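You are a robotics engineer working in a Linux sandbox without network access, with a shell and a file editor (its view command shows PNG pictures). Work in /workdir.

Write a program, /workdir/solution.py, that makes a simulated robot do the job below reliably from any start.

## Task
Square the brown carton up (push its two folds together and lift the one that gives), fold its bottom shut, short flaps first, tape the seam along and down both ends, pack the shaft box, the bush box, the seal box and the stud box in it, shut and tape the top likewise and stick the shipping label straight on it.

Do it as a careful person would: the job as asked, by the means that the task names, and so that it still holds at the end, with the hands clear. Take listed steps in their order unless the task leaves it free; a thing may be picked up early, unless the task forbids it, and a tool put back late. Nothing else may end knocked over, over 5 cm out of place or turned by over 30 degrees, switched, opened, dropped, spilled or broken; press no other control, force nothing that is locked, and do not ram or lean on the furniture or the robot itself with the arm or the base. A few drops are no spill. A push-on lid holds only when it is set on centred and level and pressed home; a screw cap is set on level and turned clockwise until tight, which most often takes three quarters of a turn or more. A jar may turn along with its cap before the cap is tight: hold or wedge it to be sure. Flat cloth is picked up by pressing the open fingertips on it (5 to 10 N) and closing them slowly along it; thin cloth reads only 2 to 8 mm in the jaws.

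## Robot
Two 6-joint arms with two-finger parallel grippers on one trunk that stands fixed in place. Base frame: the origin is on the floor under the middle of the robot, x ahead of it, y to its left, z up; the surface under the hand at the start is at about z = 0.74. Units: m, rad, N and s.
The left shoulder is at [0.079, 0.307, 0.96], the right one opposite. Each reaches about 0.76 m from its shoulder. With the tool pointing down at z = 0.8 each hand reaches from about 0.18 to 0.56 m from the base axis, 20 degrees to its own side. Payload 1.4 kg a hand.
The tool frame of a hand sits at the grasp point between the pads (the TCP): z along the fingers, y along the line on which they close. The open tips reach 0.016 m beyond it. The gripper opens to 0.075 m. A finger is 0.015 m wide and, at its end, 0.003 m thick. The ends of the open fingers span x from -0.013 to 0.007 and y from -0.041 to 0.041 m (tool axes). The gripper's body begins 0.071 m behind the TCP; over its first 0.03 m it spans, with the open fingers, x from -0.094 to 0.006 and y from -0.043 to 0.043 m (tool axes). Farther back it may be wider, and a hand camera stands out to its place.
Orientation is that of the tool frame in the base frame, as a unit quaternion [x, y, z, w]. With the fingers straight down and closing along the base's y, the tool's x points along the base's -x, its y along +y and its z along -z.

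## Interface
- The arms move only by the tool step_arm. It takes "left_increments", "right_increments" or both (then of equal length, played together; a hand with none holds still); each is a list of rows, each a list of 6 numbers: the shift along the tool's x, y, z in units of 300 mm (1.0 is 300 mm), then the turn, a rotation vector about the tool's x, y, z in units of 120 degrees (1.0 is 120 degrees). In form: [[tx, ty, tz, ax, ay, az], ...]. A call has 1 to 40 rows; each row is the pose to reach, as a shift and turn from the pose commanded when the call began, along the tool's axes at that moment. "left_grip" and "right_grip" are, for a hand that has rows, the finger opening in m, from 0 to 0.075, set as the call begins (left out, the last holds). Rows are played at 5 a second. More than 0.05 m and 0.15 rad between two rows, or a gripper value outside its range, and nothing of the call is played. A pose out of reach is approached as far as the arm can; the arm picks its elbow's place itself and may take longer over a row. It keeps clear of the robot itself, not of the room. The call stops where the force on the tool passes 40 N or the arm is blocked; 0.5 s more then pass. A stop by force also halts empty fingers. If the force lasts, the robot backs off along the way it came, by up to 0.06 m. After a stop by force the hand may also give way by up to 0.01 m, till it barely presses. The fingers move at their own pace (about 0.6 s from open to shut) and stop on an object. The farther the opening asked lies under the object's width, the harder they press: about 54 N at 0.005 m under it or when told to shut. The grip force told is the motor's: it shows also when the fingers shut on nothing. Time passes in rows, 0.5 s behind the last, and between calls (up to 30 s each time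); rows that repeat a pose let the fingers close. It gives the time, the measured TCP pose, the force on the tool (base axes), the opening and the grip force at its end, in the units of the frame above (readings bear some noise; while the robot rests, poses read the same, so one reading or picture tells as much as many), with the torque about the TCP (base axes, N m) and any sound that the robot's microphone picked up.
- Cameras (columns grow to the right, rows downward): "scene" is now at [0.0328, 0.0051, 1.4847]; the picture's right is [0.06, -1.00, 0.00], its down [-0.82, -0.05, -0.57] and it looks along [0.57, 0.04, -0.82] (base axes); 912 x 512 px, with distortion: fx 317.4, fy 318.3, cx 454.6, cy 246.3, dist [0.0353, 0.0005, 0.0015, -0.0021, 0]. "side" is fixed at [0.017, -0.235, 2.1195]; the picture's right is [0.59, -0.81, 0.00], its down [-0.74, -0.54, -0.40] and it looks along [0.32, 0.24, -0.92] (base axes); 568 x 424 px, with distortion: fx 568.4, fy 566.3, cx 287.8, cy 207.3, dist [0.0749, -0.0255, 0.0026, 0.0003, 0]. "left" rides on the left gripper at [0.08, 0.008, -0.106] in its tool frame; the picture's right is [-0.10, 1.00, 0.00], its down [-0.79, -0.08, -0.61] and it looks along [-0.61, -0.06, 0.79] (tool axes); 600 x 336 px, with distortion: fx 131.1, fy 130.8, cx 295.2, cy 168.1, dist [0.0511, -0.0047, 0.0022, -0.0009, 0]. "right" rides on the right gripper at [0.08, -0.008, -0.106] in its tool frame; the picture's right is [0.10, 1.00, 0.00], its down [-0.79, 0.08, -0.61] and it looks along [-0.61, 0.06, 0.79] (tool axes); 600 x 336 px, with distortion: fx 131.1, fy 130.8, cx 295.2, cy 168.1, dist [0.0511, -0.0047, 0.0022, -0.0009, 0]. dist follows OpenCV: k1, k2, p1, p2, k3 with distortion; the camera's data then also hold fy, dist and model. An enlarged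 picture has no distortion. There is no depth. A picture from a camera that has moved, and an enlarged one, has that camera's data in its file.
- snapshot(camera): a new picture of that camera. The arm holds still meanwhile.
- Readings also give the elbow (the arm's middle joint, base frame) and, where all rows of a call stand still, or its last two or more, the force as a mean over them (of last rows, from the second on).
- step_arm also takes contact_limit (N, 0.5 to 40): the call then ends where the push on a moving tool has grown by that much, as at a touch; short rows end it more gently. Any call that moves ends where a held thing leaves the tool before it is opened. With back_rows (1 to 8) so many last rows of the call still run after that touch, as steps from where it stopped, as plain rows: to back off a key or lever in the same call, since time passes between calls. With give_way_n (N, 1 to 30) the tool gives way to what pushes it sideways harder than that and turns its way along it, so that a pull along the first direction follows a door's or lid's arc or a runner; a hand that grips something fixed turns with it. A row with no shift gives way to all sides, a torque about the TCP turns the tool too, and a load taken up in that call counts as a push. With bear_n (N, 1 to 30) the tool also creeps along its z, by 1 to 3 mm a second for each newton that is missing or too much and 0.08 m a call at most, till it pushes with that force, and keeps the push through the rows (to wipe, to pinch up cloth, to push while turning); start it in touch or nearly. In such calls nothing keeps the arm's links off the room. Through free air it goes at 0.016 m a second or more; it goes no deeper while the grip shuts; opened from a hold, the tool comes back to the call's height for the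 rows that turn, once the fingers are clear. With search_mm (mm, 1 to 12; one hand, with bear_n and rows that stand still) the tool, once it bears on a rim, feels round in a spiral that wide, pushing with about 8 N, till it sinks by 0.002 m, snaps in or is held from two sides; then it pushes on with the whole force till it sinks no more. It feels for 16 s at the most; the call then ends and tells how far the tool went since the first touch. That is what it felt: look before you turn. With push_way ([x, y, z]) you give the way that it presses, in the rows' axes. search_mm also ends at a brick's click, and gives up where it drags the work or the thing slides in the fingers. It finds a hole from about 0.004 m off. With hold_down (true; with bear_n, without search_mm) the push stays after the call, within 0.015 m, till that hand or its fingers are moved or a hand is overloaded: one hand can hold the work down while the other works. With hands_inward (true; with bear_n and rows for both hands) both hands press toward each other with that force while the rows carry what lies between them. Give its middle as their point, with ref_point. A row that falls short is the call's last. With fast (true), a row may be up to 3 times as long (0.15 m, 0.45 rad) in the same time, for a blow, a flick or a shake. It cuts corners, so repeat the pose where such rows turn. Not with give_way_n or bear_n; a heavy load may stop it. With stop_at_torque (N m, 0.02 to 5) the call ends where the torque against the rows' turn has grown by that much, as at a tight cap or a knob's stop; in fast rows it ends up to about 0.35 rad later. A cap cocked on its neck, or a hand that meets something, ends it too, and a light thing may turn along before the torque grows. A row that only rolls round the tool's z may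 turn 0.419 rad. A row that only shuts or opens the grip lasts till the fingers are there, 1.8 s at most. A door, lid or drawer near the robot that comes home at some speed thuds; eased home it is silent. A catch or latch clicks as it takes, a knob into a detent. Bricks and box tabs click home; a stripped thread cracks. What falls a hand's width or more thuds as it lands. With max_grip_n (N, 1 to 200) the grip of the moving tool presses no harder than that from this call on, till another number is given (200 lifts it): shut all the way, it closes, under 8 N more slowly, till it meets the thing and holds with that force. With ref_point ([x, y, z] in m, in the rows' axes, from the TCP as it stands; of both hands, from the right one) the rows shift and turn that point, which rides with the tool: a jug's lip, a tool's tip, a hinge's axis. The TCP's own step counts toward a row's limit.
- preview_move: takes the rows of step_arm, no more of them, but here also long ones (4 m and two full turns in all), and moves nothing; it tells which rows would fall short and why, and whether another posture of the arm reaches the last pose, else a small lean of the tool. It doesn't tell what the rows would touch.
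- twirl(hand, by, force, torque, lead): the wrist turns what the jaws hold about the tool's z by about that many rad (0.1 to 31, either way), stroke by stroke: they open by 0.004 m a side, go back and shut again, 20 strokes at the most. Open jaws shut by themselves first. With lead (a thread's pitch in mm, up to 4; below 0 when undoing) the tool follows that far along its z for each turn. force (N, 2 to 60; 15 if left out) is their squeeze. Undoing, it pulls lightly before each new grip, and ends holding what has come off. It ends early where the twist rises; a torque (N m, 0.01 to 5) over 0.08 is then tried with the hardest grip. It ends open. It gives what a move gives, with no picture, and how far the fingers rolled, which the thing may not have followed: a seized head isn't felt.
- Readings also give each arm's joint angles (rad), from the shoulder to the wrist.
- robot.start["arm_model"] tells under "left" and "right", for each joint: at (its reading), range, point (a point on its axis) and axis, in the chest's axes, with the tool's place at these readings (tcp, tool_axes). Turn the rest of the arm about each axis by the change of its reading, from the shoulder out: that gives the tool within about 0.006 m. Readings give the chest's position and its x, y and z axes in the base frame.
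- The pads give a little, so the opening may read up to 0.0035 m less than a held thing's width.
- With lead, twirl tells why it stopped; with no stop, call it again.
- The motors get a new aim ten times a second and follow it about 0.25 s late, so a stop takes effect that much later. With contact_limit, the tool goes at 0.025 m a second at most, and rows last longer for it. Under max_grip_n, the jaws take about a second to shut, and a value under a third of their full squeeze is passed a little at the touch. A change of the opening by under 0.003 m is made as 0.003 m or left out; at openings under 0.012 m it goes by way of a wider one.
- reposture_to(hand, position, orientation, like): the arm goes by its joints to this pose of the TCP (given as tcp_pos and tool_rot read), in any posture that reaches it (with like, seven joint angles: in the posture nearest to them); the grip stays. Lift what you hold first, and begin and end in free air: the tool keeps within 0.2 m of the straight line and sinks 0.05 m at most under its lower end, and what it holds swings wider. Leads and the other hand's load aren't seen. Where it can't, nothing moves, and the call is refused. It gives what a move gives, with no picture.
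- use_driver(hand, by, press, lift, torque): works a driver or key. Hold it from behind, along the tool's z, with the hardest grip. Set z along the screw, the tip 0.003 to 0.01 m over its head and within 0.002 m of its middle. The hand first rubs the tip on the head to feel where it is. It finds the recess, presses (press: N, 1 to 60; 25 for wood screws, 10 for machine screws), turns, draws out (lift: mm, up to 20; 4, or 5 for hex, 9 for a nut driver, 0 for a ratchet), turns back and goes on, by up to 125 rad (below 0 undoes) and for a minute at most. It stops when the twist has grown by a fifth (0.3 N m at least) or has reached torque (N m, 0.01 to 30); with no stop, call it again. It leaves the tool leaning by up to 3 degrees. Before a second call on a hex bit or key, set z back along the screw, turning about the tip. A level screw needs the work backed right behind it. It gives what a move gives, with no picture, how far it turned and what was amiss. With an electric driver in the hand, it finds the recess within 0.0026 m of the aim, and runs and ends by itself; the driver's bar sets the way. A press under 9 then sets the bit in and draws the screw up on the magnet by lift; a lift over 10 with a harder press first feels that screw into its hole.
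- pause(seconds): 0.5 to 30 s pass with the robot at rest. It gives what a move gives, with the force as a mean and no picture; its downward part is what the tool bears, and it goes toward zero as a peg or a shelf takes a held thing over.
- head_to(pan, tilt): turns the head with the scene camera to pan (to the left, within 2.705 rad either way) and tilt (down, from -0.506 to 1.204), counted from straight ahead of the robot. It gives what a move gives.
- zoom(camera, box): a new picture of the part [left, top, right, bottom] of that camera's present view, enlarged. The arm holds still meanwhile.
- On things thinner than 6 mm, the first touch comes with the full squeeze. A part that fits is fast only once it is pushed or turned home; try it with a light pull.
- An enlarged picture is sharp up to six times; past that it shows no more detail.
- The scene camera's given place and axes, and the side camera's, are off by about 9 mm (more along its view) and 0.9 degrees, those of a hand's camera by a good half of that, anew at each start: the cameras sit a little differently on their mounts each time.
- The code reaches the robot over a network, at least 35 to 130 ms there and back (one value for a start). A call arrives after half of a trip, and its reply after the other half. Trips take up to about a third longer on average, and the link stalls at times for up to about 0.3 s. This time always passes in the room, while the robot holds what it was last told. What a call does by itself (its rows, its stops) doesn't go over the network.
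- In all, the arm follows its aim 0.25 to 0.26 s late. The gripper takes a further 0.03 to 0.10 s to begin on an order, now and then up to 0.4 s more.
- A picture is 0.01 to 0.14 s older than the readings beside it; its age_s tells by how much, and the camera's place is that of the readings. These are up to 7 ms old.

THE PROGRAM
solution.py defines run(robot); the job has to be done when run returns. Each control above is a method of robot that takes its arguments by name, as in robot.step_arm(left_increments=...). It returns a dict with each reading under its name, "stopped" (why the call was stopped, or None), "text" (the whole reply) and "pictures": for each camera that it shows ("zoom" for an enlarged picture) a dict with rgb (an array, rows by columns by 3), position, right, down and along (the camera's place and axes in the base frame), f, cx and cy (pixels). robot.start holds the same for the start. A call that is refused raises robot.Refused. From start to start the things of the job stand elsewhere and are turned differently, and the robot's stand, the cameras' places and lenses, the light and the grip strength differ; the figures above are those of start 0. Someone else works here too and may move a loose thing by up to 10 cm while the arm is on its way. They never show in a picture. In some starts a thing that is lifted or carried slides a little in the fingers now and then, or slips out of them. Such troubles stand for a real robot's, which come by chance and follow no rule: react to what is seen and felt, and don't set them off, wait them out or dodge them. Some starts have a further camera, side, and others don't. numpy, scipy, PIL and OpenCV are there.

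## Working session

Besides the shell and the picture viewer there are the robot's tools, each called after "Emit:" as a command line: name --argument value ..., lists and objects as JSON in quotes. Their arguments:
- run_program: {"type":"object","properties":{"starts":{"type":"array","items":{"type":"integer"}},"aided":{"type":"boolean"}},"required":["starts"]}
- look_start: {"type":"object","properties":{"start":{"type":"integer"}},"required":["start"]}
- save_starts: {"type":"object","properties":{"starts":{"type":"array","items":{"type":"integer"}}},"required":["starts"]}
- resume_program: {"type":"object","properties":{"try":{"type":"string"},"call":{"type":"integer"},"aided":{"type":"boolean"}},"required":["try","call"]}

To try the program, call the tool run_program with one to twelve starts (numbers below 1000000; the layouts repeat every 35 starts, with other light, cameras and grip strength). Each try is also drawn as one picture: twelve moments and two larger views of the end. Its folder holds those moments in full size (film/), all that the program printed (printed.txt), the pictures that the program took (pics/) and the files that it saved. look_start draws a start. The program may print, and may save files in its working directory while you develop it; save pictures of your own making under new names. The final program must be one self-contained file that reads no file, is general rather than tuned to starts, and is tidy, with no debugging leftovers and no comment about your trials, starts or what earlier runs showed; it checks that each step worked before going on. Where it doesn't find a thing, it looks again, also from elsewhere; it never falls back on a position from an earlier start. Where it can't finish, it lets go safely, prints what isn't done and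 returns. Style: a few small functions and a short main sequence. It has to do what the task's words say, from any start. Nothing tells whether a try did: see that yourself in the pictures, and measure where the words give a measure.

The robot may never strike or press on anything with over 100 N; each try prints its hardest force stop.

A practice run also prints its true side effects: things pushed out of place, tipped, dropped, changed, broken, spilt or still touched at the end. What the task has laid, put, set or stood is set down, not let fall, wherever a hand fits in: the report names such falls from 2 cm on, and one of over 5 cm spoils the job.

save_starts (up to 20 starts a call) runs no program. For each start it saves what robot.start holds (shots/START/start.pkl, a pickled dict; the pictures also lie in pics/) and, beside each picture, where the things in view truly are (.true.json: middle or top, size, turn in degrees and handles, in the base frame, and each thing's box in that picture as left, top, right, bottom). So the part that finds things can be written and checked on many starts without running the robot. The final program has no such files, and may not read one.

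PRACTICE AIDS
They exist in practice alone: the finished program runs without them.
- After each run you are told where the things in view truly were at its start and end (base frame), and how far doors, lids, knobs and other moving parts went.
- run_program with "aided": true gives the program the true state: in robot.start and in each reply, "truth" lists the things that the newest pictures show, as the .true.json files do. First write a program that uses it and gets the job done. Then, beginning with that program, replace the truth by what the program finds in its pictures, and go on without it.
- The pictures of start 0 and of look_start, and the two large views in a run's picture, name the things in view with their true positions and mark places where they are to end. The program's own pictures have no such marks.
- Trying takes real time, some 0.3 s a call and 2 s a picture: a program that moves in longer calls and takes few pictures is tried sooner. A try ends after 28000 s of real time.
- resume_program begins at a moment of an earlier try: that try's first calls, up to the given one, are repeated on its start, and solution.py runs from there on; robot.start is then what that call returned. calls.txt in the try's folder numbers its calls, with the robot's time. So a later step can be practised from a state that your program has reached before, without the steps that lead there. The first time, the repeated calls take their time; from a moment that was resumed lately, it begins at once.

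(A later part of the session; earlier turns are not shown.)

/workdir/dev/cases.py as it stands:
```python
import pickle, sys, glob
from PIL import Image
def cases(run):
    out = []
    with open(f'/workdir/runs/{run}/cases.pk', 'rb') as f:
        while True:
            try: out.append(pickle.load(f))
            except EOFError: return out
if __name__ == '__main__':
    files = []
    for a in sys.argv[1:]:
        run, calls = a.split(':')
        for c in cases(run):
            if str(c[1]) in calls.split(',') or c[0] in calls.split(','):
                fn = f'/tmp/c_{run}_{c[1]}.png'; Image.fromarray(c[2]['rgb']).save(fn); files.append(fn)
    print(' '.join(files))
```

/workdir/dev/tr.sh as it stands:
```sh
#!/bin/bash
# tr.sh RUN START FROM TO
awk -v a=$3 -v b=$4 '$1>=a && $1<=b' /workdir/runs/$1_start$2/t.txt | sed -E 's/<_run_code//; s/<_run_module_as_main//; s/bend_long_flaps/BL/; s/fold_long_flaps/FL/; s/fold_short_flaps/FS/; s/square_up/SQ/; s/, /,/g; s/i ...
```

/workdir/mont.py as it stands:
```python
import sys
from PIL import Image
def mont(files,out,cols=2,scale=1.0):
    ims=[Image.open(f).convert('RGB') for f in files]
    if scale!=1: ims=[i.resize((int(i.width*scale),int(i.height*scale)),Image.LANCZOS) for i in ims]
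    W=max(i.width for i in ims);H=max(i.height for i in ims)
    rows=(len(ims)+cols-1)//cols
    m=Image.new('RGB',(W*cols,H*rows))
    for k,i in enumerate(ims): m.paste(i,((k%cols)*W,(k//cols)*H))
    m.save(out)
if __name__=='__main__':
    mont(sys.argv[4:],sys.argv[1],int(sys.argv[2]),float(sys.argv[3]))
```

```bash
cd /workdir && grep -n "^== 17" -A24 runs/083_start90/o.txt | cut -c1-260 | grep -v "match.*\(top\|gun\)"; dev/tr.sh 083 90 868 890 260; grep -n -B22 "RETRY 212" runs/083_start90/o.txt | cut -c1-220;  dev/tr.sh 083 90 196 212 160
```

```text
513:== 17 putting the tape gun back: call 854 t 1323 cpu 127 real 5325
515-carton top shut (0.477 0.050 67) 0.792 90 off [-0.3  2.   0.  -0.6] {'near': 90, 'left': 90, 'far': 90, 'right': 90} []
517-carton top shut (0.459 0.052 50) 0.792 90 off [-0.6  0.1  0.  -0.6] {'near': 90, 'left': 90, 'far': 90, 'right': 90} []
520-gun (0.576 -0.361 -74) 0 off [ 1.6 -0.6  0.   0.5]
522-has_moved gun False 2
523-  STOP 880 None ['row 16 (row 16: the arm would meet the other arm; short by 0.024 m and 0.035 rad)']
524-refused it found no way there; nothing moved
525-  STOP 882 None ['row 1 (row 1: the arm would meet the other arm; short by 0.025 m and 0.035 rad)']
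526-refused it found no way there; nothing moved
527-  STOP 884 None ['row 1 (row 1: the arm would meet the other arm; short by 0.024 m and 0.035 rad)']
528-RETRY 884 an arm was stopped on its way None
529-refused it found no way there; nothing moved
531-carton top shut (0.457 0.055 49) 0.792 90 off [-0.5  1.7  0.  -0.9] {'near': 90, 'left': 90, 'far': 90, 'right': 90} []
533-gun (0.583 -0.356 -75) 0 off [ 1.7 -0.8  0.   1. ]
535-has_moved gun False 2
868 1346 shift<slide<drag C[459,52,792]/50/0 bbf=90 btf=90 bw=90 ftf=90 lbf=90 ltf=90 rtf=90 L[32,110,153]F[0,1,3]o0 R[-142,-31,108]F[0,0,2]o0
871 1351 travel<retire<sightings C[460,54,792]/50/0 bbf=90 btf=90 bw=90 fbf=90 ftf=90 lbf=90 ltf=90 rtf=90 R[-692,-240,241]F[0,0,2]o0
873 1357 travel<pick<take_gun C[460,54,792]/50/0 btf=90 bw=90 fbf=90 ftf=90 lbf=90 ltf=90 R[-218,-285,77]F[0,0,1]o52
875 1358 track<pick<take_gun C[460,54,792]/50/0 btf=90 bw=90 fbf=90 ftf=90 lbf=90 ltf=90 R[-217,-287,67]F[0,0,-1]o52
876 1360 track<pick<take_gun C[460,54,792]/50/0 btf=90 bw=90 fbf=90 ftf=90 lbf=90 ltf=90 R[-217,-288,8]F[0,0,-1]o52
877 1360 track<pick<take_gun C[460,54,792]/50/0 btf=90 bw=90 fbf=90 ftf=90 lbf=90 ltf=90 R[-231,-304,7]F[0,0,0]o52
878 1362 grip<pick<take_gun C[460,54,792]/50/0 btf=90 bw=90 fbf=90 ftf=90 lbf=90 ltf=90 R[-231,-304,7]F[0,0,0]o22
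879 1364 shift<pick<take_gun C[460,54,792]/50/0 btf=90 bw=90 fbf=90 ftf=90 lbf=90 ltf=90 R[-238,-290,38]F[0,-1,6]o22 red [562,-357,796]/-73/4
880 1368 travel<set_down<carry C[458,56,792]/49/0 bbf=90 btf=90 bw=90 ftf=90 ltf=90 rtf=90 R[-66,1,130]F[-1,8,10]o22 shaf[520,34,772]/131/0 bush[487,-11,770]/135/90 seal[447,142,760]/135/0 stud[398,77,761]/-46/0 red [464,-8,887]/-34/2
882 1368 travel<set_down<carry C[458,56,792]/49/0 bbf=90 btf=90 bw=90 ftf=90 ltf=90 rtf=90 R[-66,1,130]F[-1,8,10]o22
884 1369 travel<set_down<carry C[458,56,792]/49/0 bbf=90 btf=90 bw=90 ftf=90 ltf=90 rtf=90 R[-66,1,130]F[-1,8,10]o22
887 1374 travel<set_down<let_go C[459,57,792]/49/0 btf=90 bw=90 fbf=90 ftf=90 lbf=90 ltf=90 R[-220,-307,60]F[0,-2,-4]o22 red [576,-354,816]/-73/6
888 1375 track<set_down<let_go C[459,57,792]/49/0 btf=90 bw=90 fbf=90 ftf=90 lbf=90 ltf=90 R[-215,-310,38]F[-1,-2,-5]o22 red [581,-354,794]/-73/6
889 1376 track<set_down<let_go C[459,57,792]/49/0 btf=90 bw=90 fbf=90 ftf=90 lbf=90 ltf=90 R[-222,-313,23]F[-1,-2,-4]o22 red [578,-359,781]/-73/5
890 1378 set_down<let_go<attempt C[459,57,792]/49/0 btf=90 bw=90 fbf=90 ftf=90 lbf=90 ltf=90 R[-219,-318,21]F[0,-1,-4]o22 red [584,-361,779]/-73/4
119-crack 8.5 -6.8
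120-crack 25.8 -8.7
121-crack 37.8 -17.9
122-crack 58.9 -44.7
123-lift 75 81.5 [-0.003  0.011  0.025] [-0.002 -0.    -0.001] 0.316
124-lift 105 108.7 [-0.007  0.013  0.021] [-0.005 -0.    -0.002] 0.254
125-lift 120 123.1 [-0.006  0.015  0.021] [-0.005 -0.    -0.002] 0.217
126-lift 130 135.0 [-0.003  0.009  0.016] [-0.004 -0.    -0.002] 0.192
127-   match [ 0.406  0.108 10.447 94.099] 0.97 0.99 tube @197
128-tube (0.408 0.112 11) 93.6 off [-2.3 -3.9  0.  -0.5] 0.5
129-== 4 turning it bottom up: call 197 t 297 cpu 44 real 1209
130-   match [ 0.406  0.107 10.347 94.093] 0.96 0.99 tube @198
131-tube (0.408 0.112 11) 93.6 off [-2.  -4.3  0.  -0.6] 0.5
132-turn 1 0.007062167010370302 {'right': -75, 'left': -60}
133- gives {'left': np.float64(0.0007729760516614692), 'right': np.float64(0.0003594843017092581)}
134- turning (array([ 0.004, -0.004,  0.115]), 91, 'axis', array([-1.   , -0.011,  0.   ]), [array([ 0.003,  0.121, -0.005]), array([ 0.003, -0.122, -0.005])])
135- turning (array([ 0.003, -0.001,  0.187]), 91, 'axis', array([-0.665, -0.028,  0.746]), [array([ 0.001,  0.123, -0.004]), array([-0.001, -0.12 , -0.008])])
136- turning (array([0.02 , 0.005, 0.143]), 80, 'axis', array([-0.814, -0.028,  0.58 ]), [array([-0.   ,  0.121,  0.007]), array([-0.   , -0.119,  0.006])])
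137- turning (array([0.016, 0.002, 0.14 ]), 78, 'axis', array([-0.835, -0.026,  0.55 ]), [array([0.001, 0.121, 0.011]), array([-0.001, -0.12 ,  0.008])])
138-   match [ 0.459  0.054  5.684 80.136] 0.91 1.0 tube @212
139-   match [ 0.408  0.03   6.083  0.892  1.35   2.164 -2.065 -0.179] 0.44 1.0 bottom open @212
140-has_turned False [-0.996 -0.09   0.   ] 81
141:RETRY 212 the carton did not turn None
196 297 shift<SQ<attempt C[407,117,826]/11/90 bw=86 L[-5,211,66]F[0,1,1]o0
199 300 travel<turn_over<turn_bottom_up C[407,117,828]/11/90 bw=86 L[1,140,107]F[2,-3,-1]o50
200 305 travel<turn_over<turn_bottom_up C[407,117,828]/11/90 bw=86 R[0,-145,112]F[0,1,-1]o50
201 306 turn_over<turn_bottom_up<attempt C[409,110,829]/11/90 bw=90 L[0,127,106]F[3,-3,0]o50 R[-1,-118,109]F[0,1,0]o50
203 307 turn_over<turn_bottom_up<attempt C[409,110,829]/11/90 bw=90 L[1,126,105]F[2,-8,0]o50 R[-1,-117,111]F[0,6,-1]o50
204 309 turn_over<turn_bottom_up C[409,110,855]/11/90 bw=89 L[1,126,134]F[0,-6,1]o50 R[-2,-117,134]F[0,7,1]o50
205 312 turn_over<turn_bottom_up C[433,67,927]/6/42 bw=89 L[11,124,201]F[0,-7,0]o50 R[14,-119,196]F[1,6,1]o50
207 316 turn_over<turn_bottom_up C[470,37,883]/6/55 bw=100 L[2,116,174]F[2,-7,-3]o50 R[-4,-124,173]F[1,6,-2]o50
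208 317 turn_over<turn_bottom_up C[466,33,880]/6/57 bw=102 L[8,119,148]F[3,-7,-5]o50 R[1,-121,145]F[3,6,-3]o50
209 318 turn_over<turn_bottom_up<attempt C[464,37,827]/5/90 bw=99 L[4,123,134]F[1,0,-1]o50 R[1,-134,131]F[1,0,0]o50
211 320 turn_over<turn_bottom_up<attempt C[464,37,827]/5/90 bw=99 L[6,158,135]F[1,-1,-1]o50 R[3,-166,133]F[-1,-1,0]o50
```

```bash
cd /workdir && f=$(python3 dev/cases.py 083_start78:812,860,845,970) && python3 mont.py v/a.png 2 0.7 $f
```

```text
(no output)
```

View /workdir/v/a.png

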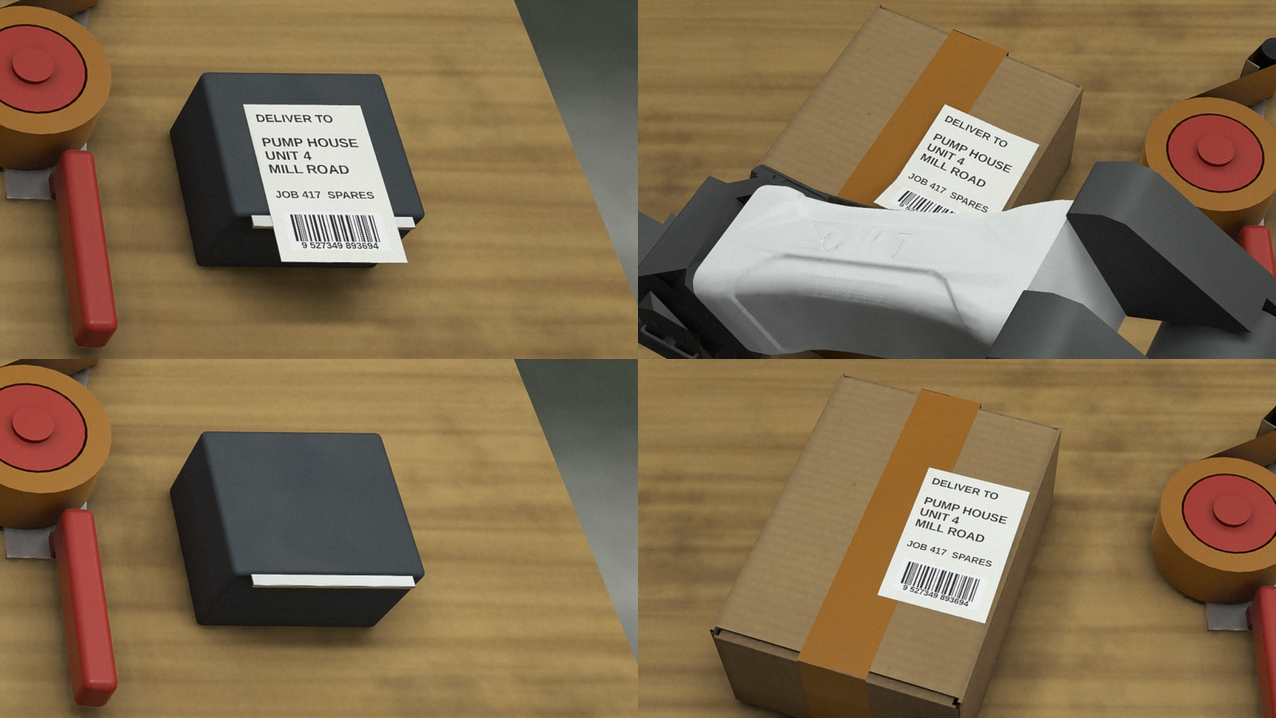

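```bash
cd /workdir && wc src/*.py dev/*.py build.py && cat src/a_kin.py src/b_rig.py
```

```text
   290   1516  10752 src/a_kin.py
   198   1198  10274 src/b_rig.py
    56    448   2996 src/c_things.py
   637   4153  33168 src/d_see.py
  1227   8106  60942 src/e_job.py
   129   1297   9463 dev/aid.py
   129   1167   8953 dev/aid_old.py
    16     60    577 dev/cases.py
    21     68   1476 dev/col.py
    49    433   3483 dev/debug.py
   127   1118   8891 dev/dry.py
   146    690   9240 dev/dv.py
     6     64    446 dev/ed.py
    45    205   2752 dev/ev.py
    86    292   5644 dev/ex.py
    69    500   2982 dev/kin.py
    13     50    557 dev/lib.py
    31     86   1656 dev/ov.py
    30    101   1886 dev/plan.py
    22    117   1380 dev/tapes.py
    18     54   1276 dev/tops.py
    55    259   3461 dev/vl.py
    12    117    916 dev/x_crack.py
    14    111    996 dev/x_data.py
    12     52    463 dev/x_fetch.py
    22    229   1532 dev/x_fric.py
     7     40    359 dev/x_label.py
    13     95    889 dev/x_probe.py
    10     61    643 dev/x_t.py
    16    161   1091 build.py
  3506  22848 189144 total
"""Squares a flat carton, tapes its bottom, packs four boxes, tapes its top and labels it."""
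import re
from collections import namedtuple
from functools import partial

import cv2
import numpy as np
from scipy import ndimage
from scipy.optimize import least_squares
from scipy.spatial.transform import Rotation

# ---------------------------------------------------------------- geometry

X, Y, Z = np.eye(3)
TABLE = 0.74
HANDS = ('left', 'right')
SIGN = {'left': 1, 'right': -1}


class Trouble(Exception):
    """A step did not work."""


class Slipped(Trouble):
    """A thing has left the jaws."""

    def __init__(self, name):
        super().__init__(f'the {name} slipped from the fingers')
        self.name = name


def unit(v):
    return np.asarray(v, float) / np.linalg.norm(v)


def turn(axis, degrees):
    return Rotation.from_rotvec(np.radians(degrees) * unit(axis)).as_matrix()


def pose(p=(0, 0, 0), R=np.eye(3)):
    T = np.eye(4)
    T[:3, :3], T[:3, 3] = R, p
    return T


def flat(x, y, yaw, z=TABLE):
    return pose([x, y, z], turn(Z, yaw))


def yaw_of(T):
    return np.degrees(np.arctan2(T[1, 0], T[0, 0]))


def wrap(degrees, period=360):
    return (degrees + period / 2) % period - period / 2


def put(T, points):
    return np.asarray(points, float) @ T[:3, :3].T + T[:3, 3]


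def moved(T, shift):
    return pose(T[:3, 3] + shift, T[:3, :3])


def backed(T, distance):
    return moved(T, -distance * T[:3, 2])


def axes(z, x):
    z = unit(z)
    x = unit(x - np.dot(x, z) * z)
    return np.column_stack([x, np.cross(z, x), z])


def aim(azimuth, lean=0, side=0, roll=0):
    """Tool pointing down, then leant toward the azimuth, with the camera on the other side, and toward its left."""
    return turn(Z, azimuth) @ turn(X, side) @ turn(Y, -lean) @ axes(-Z, -X) @ turn(Z, roll)


def tip(p, R):
    """Tool pose with the fingertips at p."""
    return pose(np.asarray(p, float) - 0.016 * R[:, 2], R)


def tip_of(T):
    return put(T, 0.016 * Z)


def gap(A, B):
    return np.linalg.norm(A[:3, 3] - B[:3, 3]), Rotation.from_matrix(A[:3, :3].T @ B[:3, :3]).magnitude()


def near(A, B, distance, degrees):
    return gap(A, B)[0] < distance and gap(A, B)[1] < np.radians(degrees)


def between(A, B, s):
    step = Rotation.from_matrix(A[:3, :3].T @ B[:3, :3]).as_rotvec()
    return pose(A[:3, 3] + s * (B[:3, 3] - A[:3, 3]), A[:3, :3] @ Rotation.from_rotvec(s * step).as_matrix())


# ---------------------------------------------------------------- the arms

LOW = np.array([-1.9, -1.536, 0.51, -1.536, -1.536, -2.059])
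HIGH = np.array([1.9, 2.059, 3.054, 1.536, 1.536, 2.059])
STIFFNESS = np.array([80., 80, 80, 10, 10, 10])
UPPER, FORE, CRANK, WRIST, PALM = 0.264, 0.2522, 0.2402, 0.0739, np.array([0.044, 0, 0.1664])


def shoulder(hand):
    return np.array([0.06, 0.3 * SIGN[hand], 0.96])


def joints(hand, T):
    """Joint angles for a tool pose; out of reach, those of the stretched arm."""
    p = put(T, -PALM) - shoulder(hand)
    yaw = np.arctan2(p[1], p[0])
    x, _, z = (turn(Z, -np.degrees(yaw)) @ T[:3, :3]).T
    pitch = (np.arctan2(z[0], z[2]) + 0.5) % (2 * np.pi) - 0.5
    r, h = np.hypot(p[0], p[1]) - 0.02 - WRIST * np.sin(pitch), p[2] - WRIST * np.cos(pitch)
    c = np.clip((r * r + h * h - UPPER ** 2 - FORE ** 2) / (2 * UPPER * FORE), -1, 1)
    lift = np.arctan2(r, h) - np.arctan2(FORE * np.sqrt(1 - c * c), UPPER + FORE * c)
    elbow = np.arccos(c) + CRANK
    x0 = np.array([np.cos(pitch), 0, -np.sin(pitch)])
    roll = np.arctan2(np.cross(x0, x) @ z, x0 @ x)
    return np.array([yaw, lift, elbow, pitch - lift - elbow, np.arcsin(np.clip(z[1], -1, 1)), roll])


def margin(hand, poses):
    """Least distance of the joints from their limits over these poses."""
    q = np.array([joints(hand, T) for T in np.reshape(poses, (-1, 4, 4))])
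    return min((q - LOW).min(), (HIGH - q).min())


def chain(hand, q):
    """Shoulder, elbow, both wrist points and the wrist's motor, and the tool pose, for rows of joint angles."""
    yaw, lift, elbow, pitch, swing, roll = np.atleast_2d(q).T
    out = np.column_stack([np.cos(yaw), np.sin(yaw), 0 * yaw])
    points = [shoulder(hand) + 0.02 * out]
    for length, a in ((UPPER, lift), (FORE, lift + elbow - CRANK), (WRIST, lift + elbow + pitch),
                      (0.056, lift + elbow + pitch - np.pi / 2)):
        points.append(points[-1] + length * (np.sin(a)[:, None] * out + np.cos(a)[:, None] * Z))
    R = (Rotation.from_euler('ZYX', np.column_stack([yaw, lift + elbow + pitch, -swing]))
         * Rotation.from_rotvec(roll[:, None] * Z)).as_matrix()
    T = np.tile(np.eye(4), (len(yaw), 1, 1))
    T[:, :3, :3], T[:, :3, 3] = R, points[3] + R @ PALM
    return np.stack(points, 1), T


def tool(hand, q):
    return chain(hand, q)[1][0]


def within(hand, T):
    """The pose T or, where a joint would pass its limit, the nearest one that has the fingertips in the same place."""
    def miss(q):
        S = tool(hand, q)
        return np.r_[30 * (tip_of(S) - tip_of(T)), Rotation.from_matrix(S[:3, :3].T @ T[:3, :3]).as_rotvec()]

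    if margin(hand, T) > 0.015:
        return T
    return tool(hand, least_squares(miss, np.clip(joints(hand, T), LOW + 0.03, HIGH - 0.03), bounds=(LOW + 0.02, HIGH - 0.02), max_nfev=20).x)


def jacobian(hand, q, point):
    T = chain(hand, np.vstack([q, q + 1e-5 * np.eye(6)]))[1]
    places = (T @ np.linalg.inv(T[0]) @ np.r_[point, 1])[:, :3]
    return (places[1:] - places[0]).T / 1e-5


def lead_for(hand, T, force, point=None):
    """How far the commands of the soft joints must lead for the hand to push with this force."""
    return jacobian(hand, joints(hand, T), tip_of(T) if point is None else point).T @ force / STIFFNESS


def force_of(hand, T, lead, point=None):
    weight = np.array([1, 1, 1, 3, 3, 3.])
    J = jacobian(hand, joints(hand, T), tip_of(T) if point is None else point)
    return np.linalg.lstsq(J.T * weight[:, None], STIFFNESS * lead * weight, rcond=None)[0]


def leading(hand, T, lead):
    """The command that is ahead of T by this lead, but not so far that the arm counts as blocked."""
    q = joints(hand, T)
    return tool(hand, np.clip(q + lead * min(1, 0.115 / (gap(tool(hand, q + lead), T)[0] + 1e-9)), LOW + 0.02, HIGH - 0.02))


def pushing(hand, T, force):
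    """The command under which the hand stands at T and pushes with this force."""
    T = within(hand, T)
    return leading(hand, T, lead_for(hand, T, force))


# ---------------------------------------------------------------- keeping clear

def rod(a, b, radius, count):
    """Balls (x, y, z, radius) in a row."""
    return np.c_[np.linspace(a, b, count), np.full(count, radius)]


def hand_balls(opening):
    balls = [rod([x, -0.027, -0.084], [x, 0.027, -0.084], 0.017, 3) for x in (-0.01, -0.044, -0.078)]
    balls += [rod([-0.044, 0, -0.12], [-0.044, 0, -0.15], 0.032, 2), rod([0.01, 0, -0.128], [0.06, 0, -0.125], 0.009, 4),
              rod([0.09, 0, -0.123], [0.09, 0, -0.123], 0.025, 1)]
    for side in (1, -1):
        near, far = side * (opening / 2 + 0.002), side * (opening / 2 + 0.011)
        balls += [rod([0, near, 0.011], [-0.002, far, -0.06], 0.005, 6),
                  rod([-0.004, near, 0.011], [-0.079, far, -0.063], 0.005, 7)]
    return np.vstack(balls)


def arm_balls(hand, q, riding):
    """Balls of the arm and of all that rides with its tool, for rows of joint angles."""
    points, T = chain(hand, q)
    parts = []
    for link, radius, shares in ((0, 0.045, (0.4, 0.6, 0.8, 1)), (1, 0.04, (0.15, 0.3, 0.45, 0.6, 0.75, 0.9)), (2, 0.038, (0, 0.5, 1)),
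                                 (3, 0.033, (1,))):
        for s in shares:
            parts.append(np.c_[points[:, link] + s * (points[:, link + 1] - points[:, link]), np.full(len(T), radius)])
    carried = np.einsum('nij,bj->nbi', T[:, :3, :3], riding[:, :3]) + T[:, None, :3, 3]
    radii = np.broadcast_to(riding[:, 3:], carried.shape[:2] + (1,))
    return np.concatenate([np.stack(parts, 1), np.concatenate([carried, radii], 2)], 1)


def block(T, low, high):
    """An obstacle that spans from low to high in the frame T."""
    return T @ pose(np.add(low, high) / 2), np.subtract(high, low) / 2


def clearance(balls, blocks, others=None):
    """Least free distance of each row of balls."""
    least = np.full(len(balls), 1.0)
    for T, half in blocks:
        d = np.abs((balls[..., :3] - T[:3, 3]) @ T[:3, :3]) - half
        d = np.linalg.norm(np.maximum(d, 0), axis=-1) + np.minimum(d.max(-1), 0) - balls[..., 3]
        least = np.minimum(least, d.min(1))
    if others is not None:
        a, b = balls[..., :3], others[:, :3]
        d = np.sqrt(np.abs((a * a).sum(-1)[..., None] + (b * b).sum(-1) - 2 * a @ b.T))
        least = np.minimum(least, (d - balls[..., 3:] - others[:, 3]).min((1, 2)))
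    return least


BODY = [block(pose(), [-0.07, -0.41, 0.8], [0.175, 0.41, 0.89]), block(pose(), [-0.07, -0.04, 0.8], [0.01, 0.04, 1.5])]
LEVER = np.array([0.45, 0.45, 0.35, 0.25, 0.2, 0.12])


def route(start, goal, clear):
    """Joint angles to pass from start to goal; clear tells the free distance for rows of them."""
    ends = np.array([start, goal])
    at_ends, room = clear(ends) - 0.002, 0.03

    def length(a, b):
        return np.linalg.norm((a - b) * LEVER, axis=-1)

    def free(a, b):
        q = np.linspace(a, b, int(length(a, b) / 0.012) + 2)
        return (clear(q) >= np.minimum(room, (at_ends + 0.1 * length(q[:, None], ends)).min(1))).all()

    if free(start, goal):
        return [goal]
    chance = np.random.default_rng(0)
    trees = [[[start]], [[goal]]]
    for n in range(4000):
        room = 0.03 - 0.006 * (n // 900)
        mine, other = trees[n % 2], trees[1 - n % 2]
        spread = chance.choice([0.03, 0.07, 0.15])
        q = np.clip(chance.choice(ends + np.outer([1, -1], goal - start) * chance.random() ** 2 / 2)
                    + chance.normal(0, spread, 6) / LEVER / 1.5, LOW + 0.08, HIGH - 0.08)
        branch = min(mine, key=lambda b: length(b[-1], q))
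        if not free(branch[-1], q):
            continue
        mine.append(branch + [q])
        facing = min(other, key=lambda b: length(b[-1], q))
        if free(q, facing[-1]):
            return shortened((mine[-1] + facing[::-1])[::1 - 2 * (n % 2)], free)[1:]
    log('no way', start, goal, at_ends)
    raise Trouble('the arm found no free way')


def shortened(path, free):
    for _ in range(3):
        path = [path[0]] + [q for a, b in zip(path, path[1:]) for q in np.linspace(a, b, 4)[1:]]
        kept, i = [path[0]], 0
        while i < len(path) - 1:
            i = next((k for k in range(len(path) - 1, i + 1, -1) if free(path[i], path[k])), i + 1)
            kept.append(path[i])
        path = kept[::-1]
    return path[::-1]


# ---------------------------------------------------------------- moving

NOTHING = np.zeros((0, 4))


def increments(steps):
    return np.c_[steps[:, :3, 3] / 0.3, Rotation.from_matrix(steps[:, :3, :3]).as_rotvec() / np.radians(120)].tolist()


class Rig:
    """The robot, with what it was last told and what is known of the room."""

    def __init__(self, robot):
        self.robot, self.now = robot, dict(robot.start)
        self.told = {hand: self.at(hand) for hand in HANDS}
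        self.lead = {hand: np.zeros(6) for hand in HANDS}
        self.load = {hand: NOTHING for hand in HANDS}
        self.blocks, self.places, self.holds, self.grasps, self.missed, self.heard = {}, {}, {}, {}, {}, ''
        self.mount, self.grey, self.head, self.adrift, self.shape = np.eye(4), np.zeros(3), None, set(HANDS), None

    def call(self, name, **arguments):
        reply = getattr(self.robot, name)(**arguments)
        self.now.update(reply)
        self.heard += str(reply.get('heard') or '')
        return reply

    def at(self, hand):
        return pose(self.now[hand + '_tcp_pos'], Rotation.from_quat(self.now[hand + '_tool_rot']).as_matrix())

    def opening(self, hand):
        return self.now[hand + '_opening']

    def force(self, hand, point=None):
        """The hand's push, reckoned from how far it lags behind its command."""
        return force_of(hand, self.at(hand), joints(hand, self.told[hand]) - joints(hand, self.at(hand)), point)

    def play(self, rows, grip=None, **options):
        """Runs the hands through their rows of poses; False if they were stopped."""
        count = max(map(len, rows.values()))
        for first in range(0, count, 40):
            arguments = dict(options)
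            for hand, poses in rows.items():
                poses = (poses + poses[-1:] * count)[first:min(count, first + 40)]
                arguments[hand + '_increments'] = increments(np.linalg.inv(self.told[hand]) @ np.array(poses))
                if first == 0 and hand in (grip or {}):
                    arguments[hand + '_grip'] = float(grip[hand])
                self.told[hand] = poses[-1]
            reply = self.call('step_arm', **arguments)
            stopped = reply['stopped'] or any('out of reach' in key for key in reply)
            if stopped:
                self.told.update({hand: self.at(hand) for hand in rows})
                self.adrift = set(HANDS)
            self.check_holds()
            if stopped:
                row = re.search(r'row (\d+)', reply['stopped'] or '')
                done = first + int(row[1]) - 1 if row else count - 1
                self.rest = reply['stopped'] and {hand: (poses + poses[-1:] * count)[done:count] for hand, poses in rows.items()}
                return False
        return True

    def check_holds(self):
        for hand in self.holds:
            if self.opening(hand) < 0.012:
                self.load[hand] = NOTHING
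                raise Slipped(self.holds.pop(hand))

    def insist(self, goals, step, grip=None):
        """A move that goes on where a stop has cut it short, as card that slips along the fingers does."""
        return self.move(goals, step, grip) or any(self.rest and self.move(self.rest, 1.5 * step) for _ in range(3))

    def move(self, goals, step=0.025, grip=None, wait=0, **options):
        """Straight moves through the poses that goals gives for each hand, the hands in step."""
        goals = {hand: [self.told[hand]] + [within(hand, T) for T in np.reshape(poses, (-1, 4, 4))] for hand, poses in goals.items()}
        rows = {hand: [] for hand in goals}
        for legs in zip(*(zip(poses, poses[1:]) for poses in goals.values())):
            count = int(max(max(d / step, a / min(0.12, 6 * step)) for d, a in (gap(*leg) for leg in legs))) + 1
            for hand, leg in zip(goals, legs):
                rows[hand] += [between(*leg, (i + 1) / count) for i in range(count)]
        return self.play({hand: poses + poses[-1:] * wait for hand, poses in rows.items()}, grip, **options)

    def shift(self, step=0.02, **shifts):
        """Moves hands from where they truly are, which ends any push."""
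        self.slacken(*shifts)
        self.move({hand: [self.at(hand), moved(self.at(hand), shift)] for hand, shift in shifts.items()}, step)

    def grip(self, hand, opening, force=200):
        self.play({hand: [self.told[hand]] * (3 if force == 200 else 7)}, {hand: opening}, max_grip_n=force)
        return self.opening(hand)

    def level(self, hand, T):
        """The pose T at the height of what the hand bears on."""
        return moved(T, np.clip(tip_of(self.at(hand))[2] - tip_of(T)[2], -0.02, 0.02) * Z)

    def track(self, goals, cap=8, tries=1, step=0.02, grip=None, push=None):
        """Goes through the poses with the commands leading by the push and by the arms' lag, up to cap newtons more."""
        for poses in zip(*(np.reshape(poses, (-1, 4, 4)) for poses in goals.values())):
            aims = {hand: within(hand, T) for hand, T in zip(goals, poses)}
            for _ in range(tries):
                self.move({hand: leading(hand, T, self.lead[hand] + lead_for(hand, T, (push or {}).get(hand, 0 * Z))) for hand, T in aims.items()}, step, grip)
                for hand, T in aims.items():
                    lead = self.lead[hand] + joints(hand, T) - joints(hand, self.at(hand))
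                    self.lead[hand] = lead * min(1, cap / (np.linalg.norm(force_of(hand, T, lead)) + 1e-9))
                if max(gap(self.at(hand), T)[0] for hand, T in aims.items()) < 0.003:
                    break

    def riding(self, hand, opening=None):
        return np.vstack([hand_balls(self.opening(hand) if opening is None else opening), self.load[hand]])

    def obstacles(self, ignore=()):
        return BODY + [b for name, blocks in self.blocks.items() if name not in ignore for b in blocks]

    def rate(self, hand, poses, ignore=(), opening=0.0, load=NOTHING):
        """Least room to spare over these poses, in m; a tenth of a radian in a joint counts as 0.01, an overlap threefold."""
        q = np.array([joints(hand, T) for T in np.reshape(poses, (-1, 4, 4))])
        spare = 0.1 * min((q - LOW).min(), (HIGH - q).min())
        if spare < -0.012:
            return spare
        room = clearance(arm_balls(hand, q, np.vstack([hand_balls(opening), load])), self.obstacles(ignore)).min()
        return min(spare, room, 3 * room)

    def anchor(self, hand):
        """Tells the hand where it is, since its command is not known exactly after a stop."""
        T = self.at(hand)
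        try:
            self.call('reposture_to', hand=hand, position=T[:3, 3].tolist(), orientation=Rotation.from_matrix(T[:3, :3]).as_quat().tolist(),
                      like=list(self.now[hand + '_joint angles']))
        except self.robot.Refused as refusal:
            log('refused', refusal)
            return
        self.told[hand] = T
        self.adrift.discard(hand)

    def slacken(self, *hands):
        """Forgets the lag that these hands have met with."""
        self.lead.update({hand: np.zeros(6) for hand in hands})

    def allows(self, hand, T):
        """Whether the robot itself lets the hand come to this pose from ahead and above."""
        steps = np.linalg.inv(self.told[hand]) @ np.array([moved(T, [0.1, 0, 0.1]), moved(T, [0.04, 0, 0.04]), T])
        return "robot's body" not in self.robot.preview_move(**{hand + '_increments': increments(steps)})['text']

    def travel(self, hand, goal, opening=None, step=0.04):
        """Goes round everything to the goal."""
        if gap(within(hand, goal), goal)[1] > 0.35:
            raise Trouble('a place is out of reach')
        goal, other = within(hand, goal), HANDS[hand == 'left']
        others = arm_balls(other, joints(other, self.at(other)), self.riding(other))[0]
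        riding = np.vstack([self.riding(hand), self.riding(hand, opening)])
        self.slacken(hand)
        for extra in (0, 0.02, 0.04):
            if hand in self.adrift:
                self.anchor(hand)
            blocks = self.obstacles() + [(T, half + extra) for T, half in BODY]
            q, rows = joints(hand, self.told[hand]), []
            for via in route(q, joints(hand, goal), lambda q: clearance(arm_balls(hand, q, riding), blocks, others)):
                probe = chain(hand, np.linspace(q, via, 21))[1]
                count = int(20 * max(max(d / step, a / 0.13) for d, a in map(gap, probe, probe[1:]))) + 1
                rows += list(chain(hand, np.linspace(q, via, count + 1)[1:])[1]) + [probe[-1]]
                q = via
            if self.play({hand: rows}, None if opening is None else {hand: opening}) or gap(self.at(hand), goal)[0] < 0.015:
                return
        raise Trouble('an arm was stopped on its way')

    def retire(self, *hands):
        """Takes the hands out of the camera's way; False if they were there already."""
        away = {hand: pose([0.2, 0.63 * SIGN[hand], 1.0], aim(55 * SIGN[hand], 8)) for hand in hands or HANDS}
        away = {hand: T for hand, T in away.items() if gap(self.at(hand), T)[0] > 0.03}
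        for hand, T in away.items():
            self.travel(hand, T)
        return bool(away)

    def withdraw(self):
        """Lifts both hands off whatever they touch and takes them aside."""
        for hand in HANDS:
            if self.at(hand)[2, 3] < 0.98:
                self.shift(**{hand: 0.05 * Z})
        self.retire()


def highest(options, score):
    """The highest score among the options, and the first option that has it."""
    return max(((score(option), option) for option in options), key=lambda pair: pair[0], default=(-1, None))


def best(options, score, least=0.002):
    """The option with the highest score, which must be this high at least."""
    top, choice = highest(options, score)
    if top < least:
        raise Trouble('there is no room for the arms')
    return choice


def apart(left, right):
    """Least distance between the arms while the left hand is at any of its poses and the right one at any of its own."""
    balls = [arm_balls(hand, np.array([joints(hand, T) for T in poses]), hand_balls(0.02)) for hand, poses in zip(HANDS, (left, right))]
    return clearance(balls[0], [], balls[1].reshape(-1, 4)).min()
```

```bash
cd /workdir && cat src/c_things.py
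```

```text
# ---------------------------------------------------------------- the things

# The carton's frame lies on the table under the middle of its walls, x across it and y along its seam.
LENGTH, WIDTH, DEPTH, FLAP = 0.122, 0.087, 0.0505, 0.086   # half sizes of the walls, and a flap's length
CREASE = {'bottom': FLAP + 2 * DEPTH, 'top': 2 * DEPTH + 0.002}   # height of the long creases with that end up
BOXES = {'shaft box': (0.096, 0.052, 0.05), 'bush box': (0.072, 0.046, 0.034),
         'seal box': (0.056, 0.05, 0.026), 'stud box': (0.084, 0.032, 0.028)}
SHAPES = {name: [([-a / 2, -b / 2, 0], [a / 2, b / 2, c])] for name, (a, b, c) in BOXES.items()}
SHAPES.update({
    'gun': [([-0.154, -0.03, 0.01], [-0.02, -0.004, 0.048]), ([-0.02, -0.05, 0], [0.096, 0.063, 0.058]),
            ([0.09, -0.064, 0], [0.154, -0.015, 0.058])],
    'feeder': [([-0.087, -0.069, 0], [0.069, 0.069, 0.083])],
    'tipped': [([-0.137, -0.125, 0], [0.137, 0.125, 0.178])]})
for end, height in CREASE.items():
    walls = ([-0.09, -0.125, 0], [0.09, 0.125, height + 0.003])
    SHAPES[end + ' shut'] = [walls]
    SHAPES[end + ' ajar'] = [(walls[0], [0.09, 0.125, height + 0.06])]
    SHAPES[end + ' open'] = SHAPES[end + ' folded'] = [([-0.09, -0.125, 0], [0.09, 0.125, height + FLAP])]

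# The gun's frame lies under its middle as it rests on its side, x from the handle toward the roller.
ROLLER, HANDLE = np.array([0.141, -0.05, 0.029]), np.array([-0.05, -0.0168, 0.025])
GUN_BALLS = np.vstack([rod([-0.14, -0.0168, 0.029], [-0.03, -0.0168, 0.029], 0.018, 6),
                       rod([0.141, -0.05, 0.013], [0.141, -0.05, 0.045], 0.0125, 3),
                       rod([0.08, -0.03, 0.013], [0.125, -0.04, 0.013], 0.012, 3)]
                      + [rod([0.04 + 0.033 * np.cos(a), 0.0075 + 0.033 * np.sin(a), 0.024],
                             [0.04 + 0.033 * np.cos(a), 0.0075 + 0.033 * np.sin(a), 0.035], 0.024, 2)
                         for a in np.arange(8) * np.pi / 4])


def balls_of(name, T=np.eye(4)):
    """Balls that fill the gun or a box, whose frame is T."""
    if name == 'gun':
        balls = GUN_BALLS
    else:
        a, b, c = BOXES[name]
        balls = np.vstack([rod([0.012 - a / 2, y, z], [a / 2 - 0.012, y, z], 0.013, 4)
                           for y in (0.012 - b / 2, b / 2 - 0.012) for z in (0.013, c - 0.012)])
    return np.c_[put(T, balls[:, :3]), balls[:, 3]]


def note(rig, name, T, shape=None):
    """Keeps where a thing is, for the arms to go round it."""
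    rig.places[name] = T
    rig.blocks[name] = [block(T, *corners) for corners in SHAPES[shape or name]]
    rig.shape = shape or rig.shape
    return T


def note_tube(rig, C, shear):
    """Keeps where the carton lies on its long wall, opened by this angle."""
    reach = 2 * WIDTH * turn(X, -shear) @ -Y
    rig.places['carton'] = C
    rig.blocks['carton'] = [block(C, [-0.137, min(0, reach[1]) - LENGTH, 0], [0.137, max(0, reach[1]) + LENGTH, max(0.014, reach[2] + 0.005)])]
    return C, shear
```

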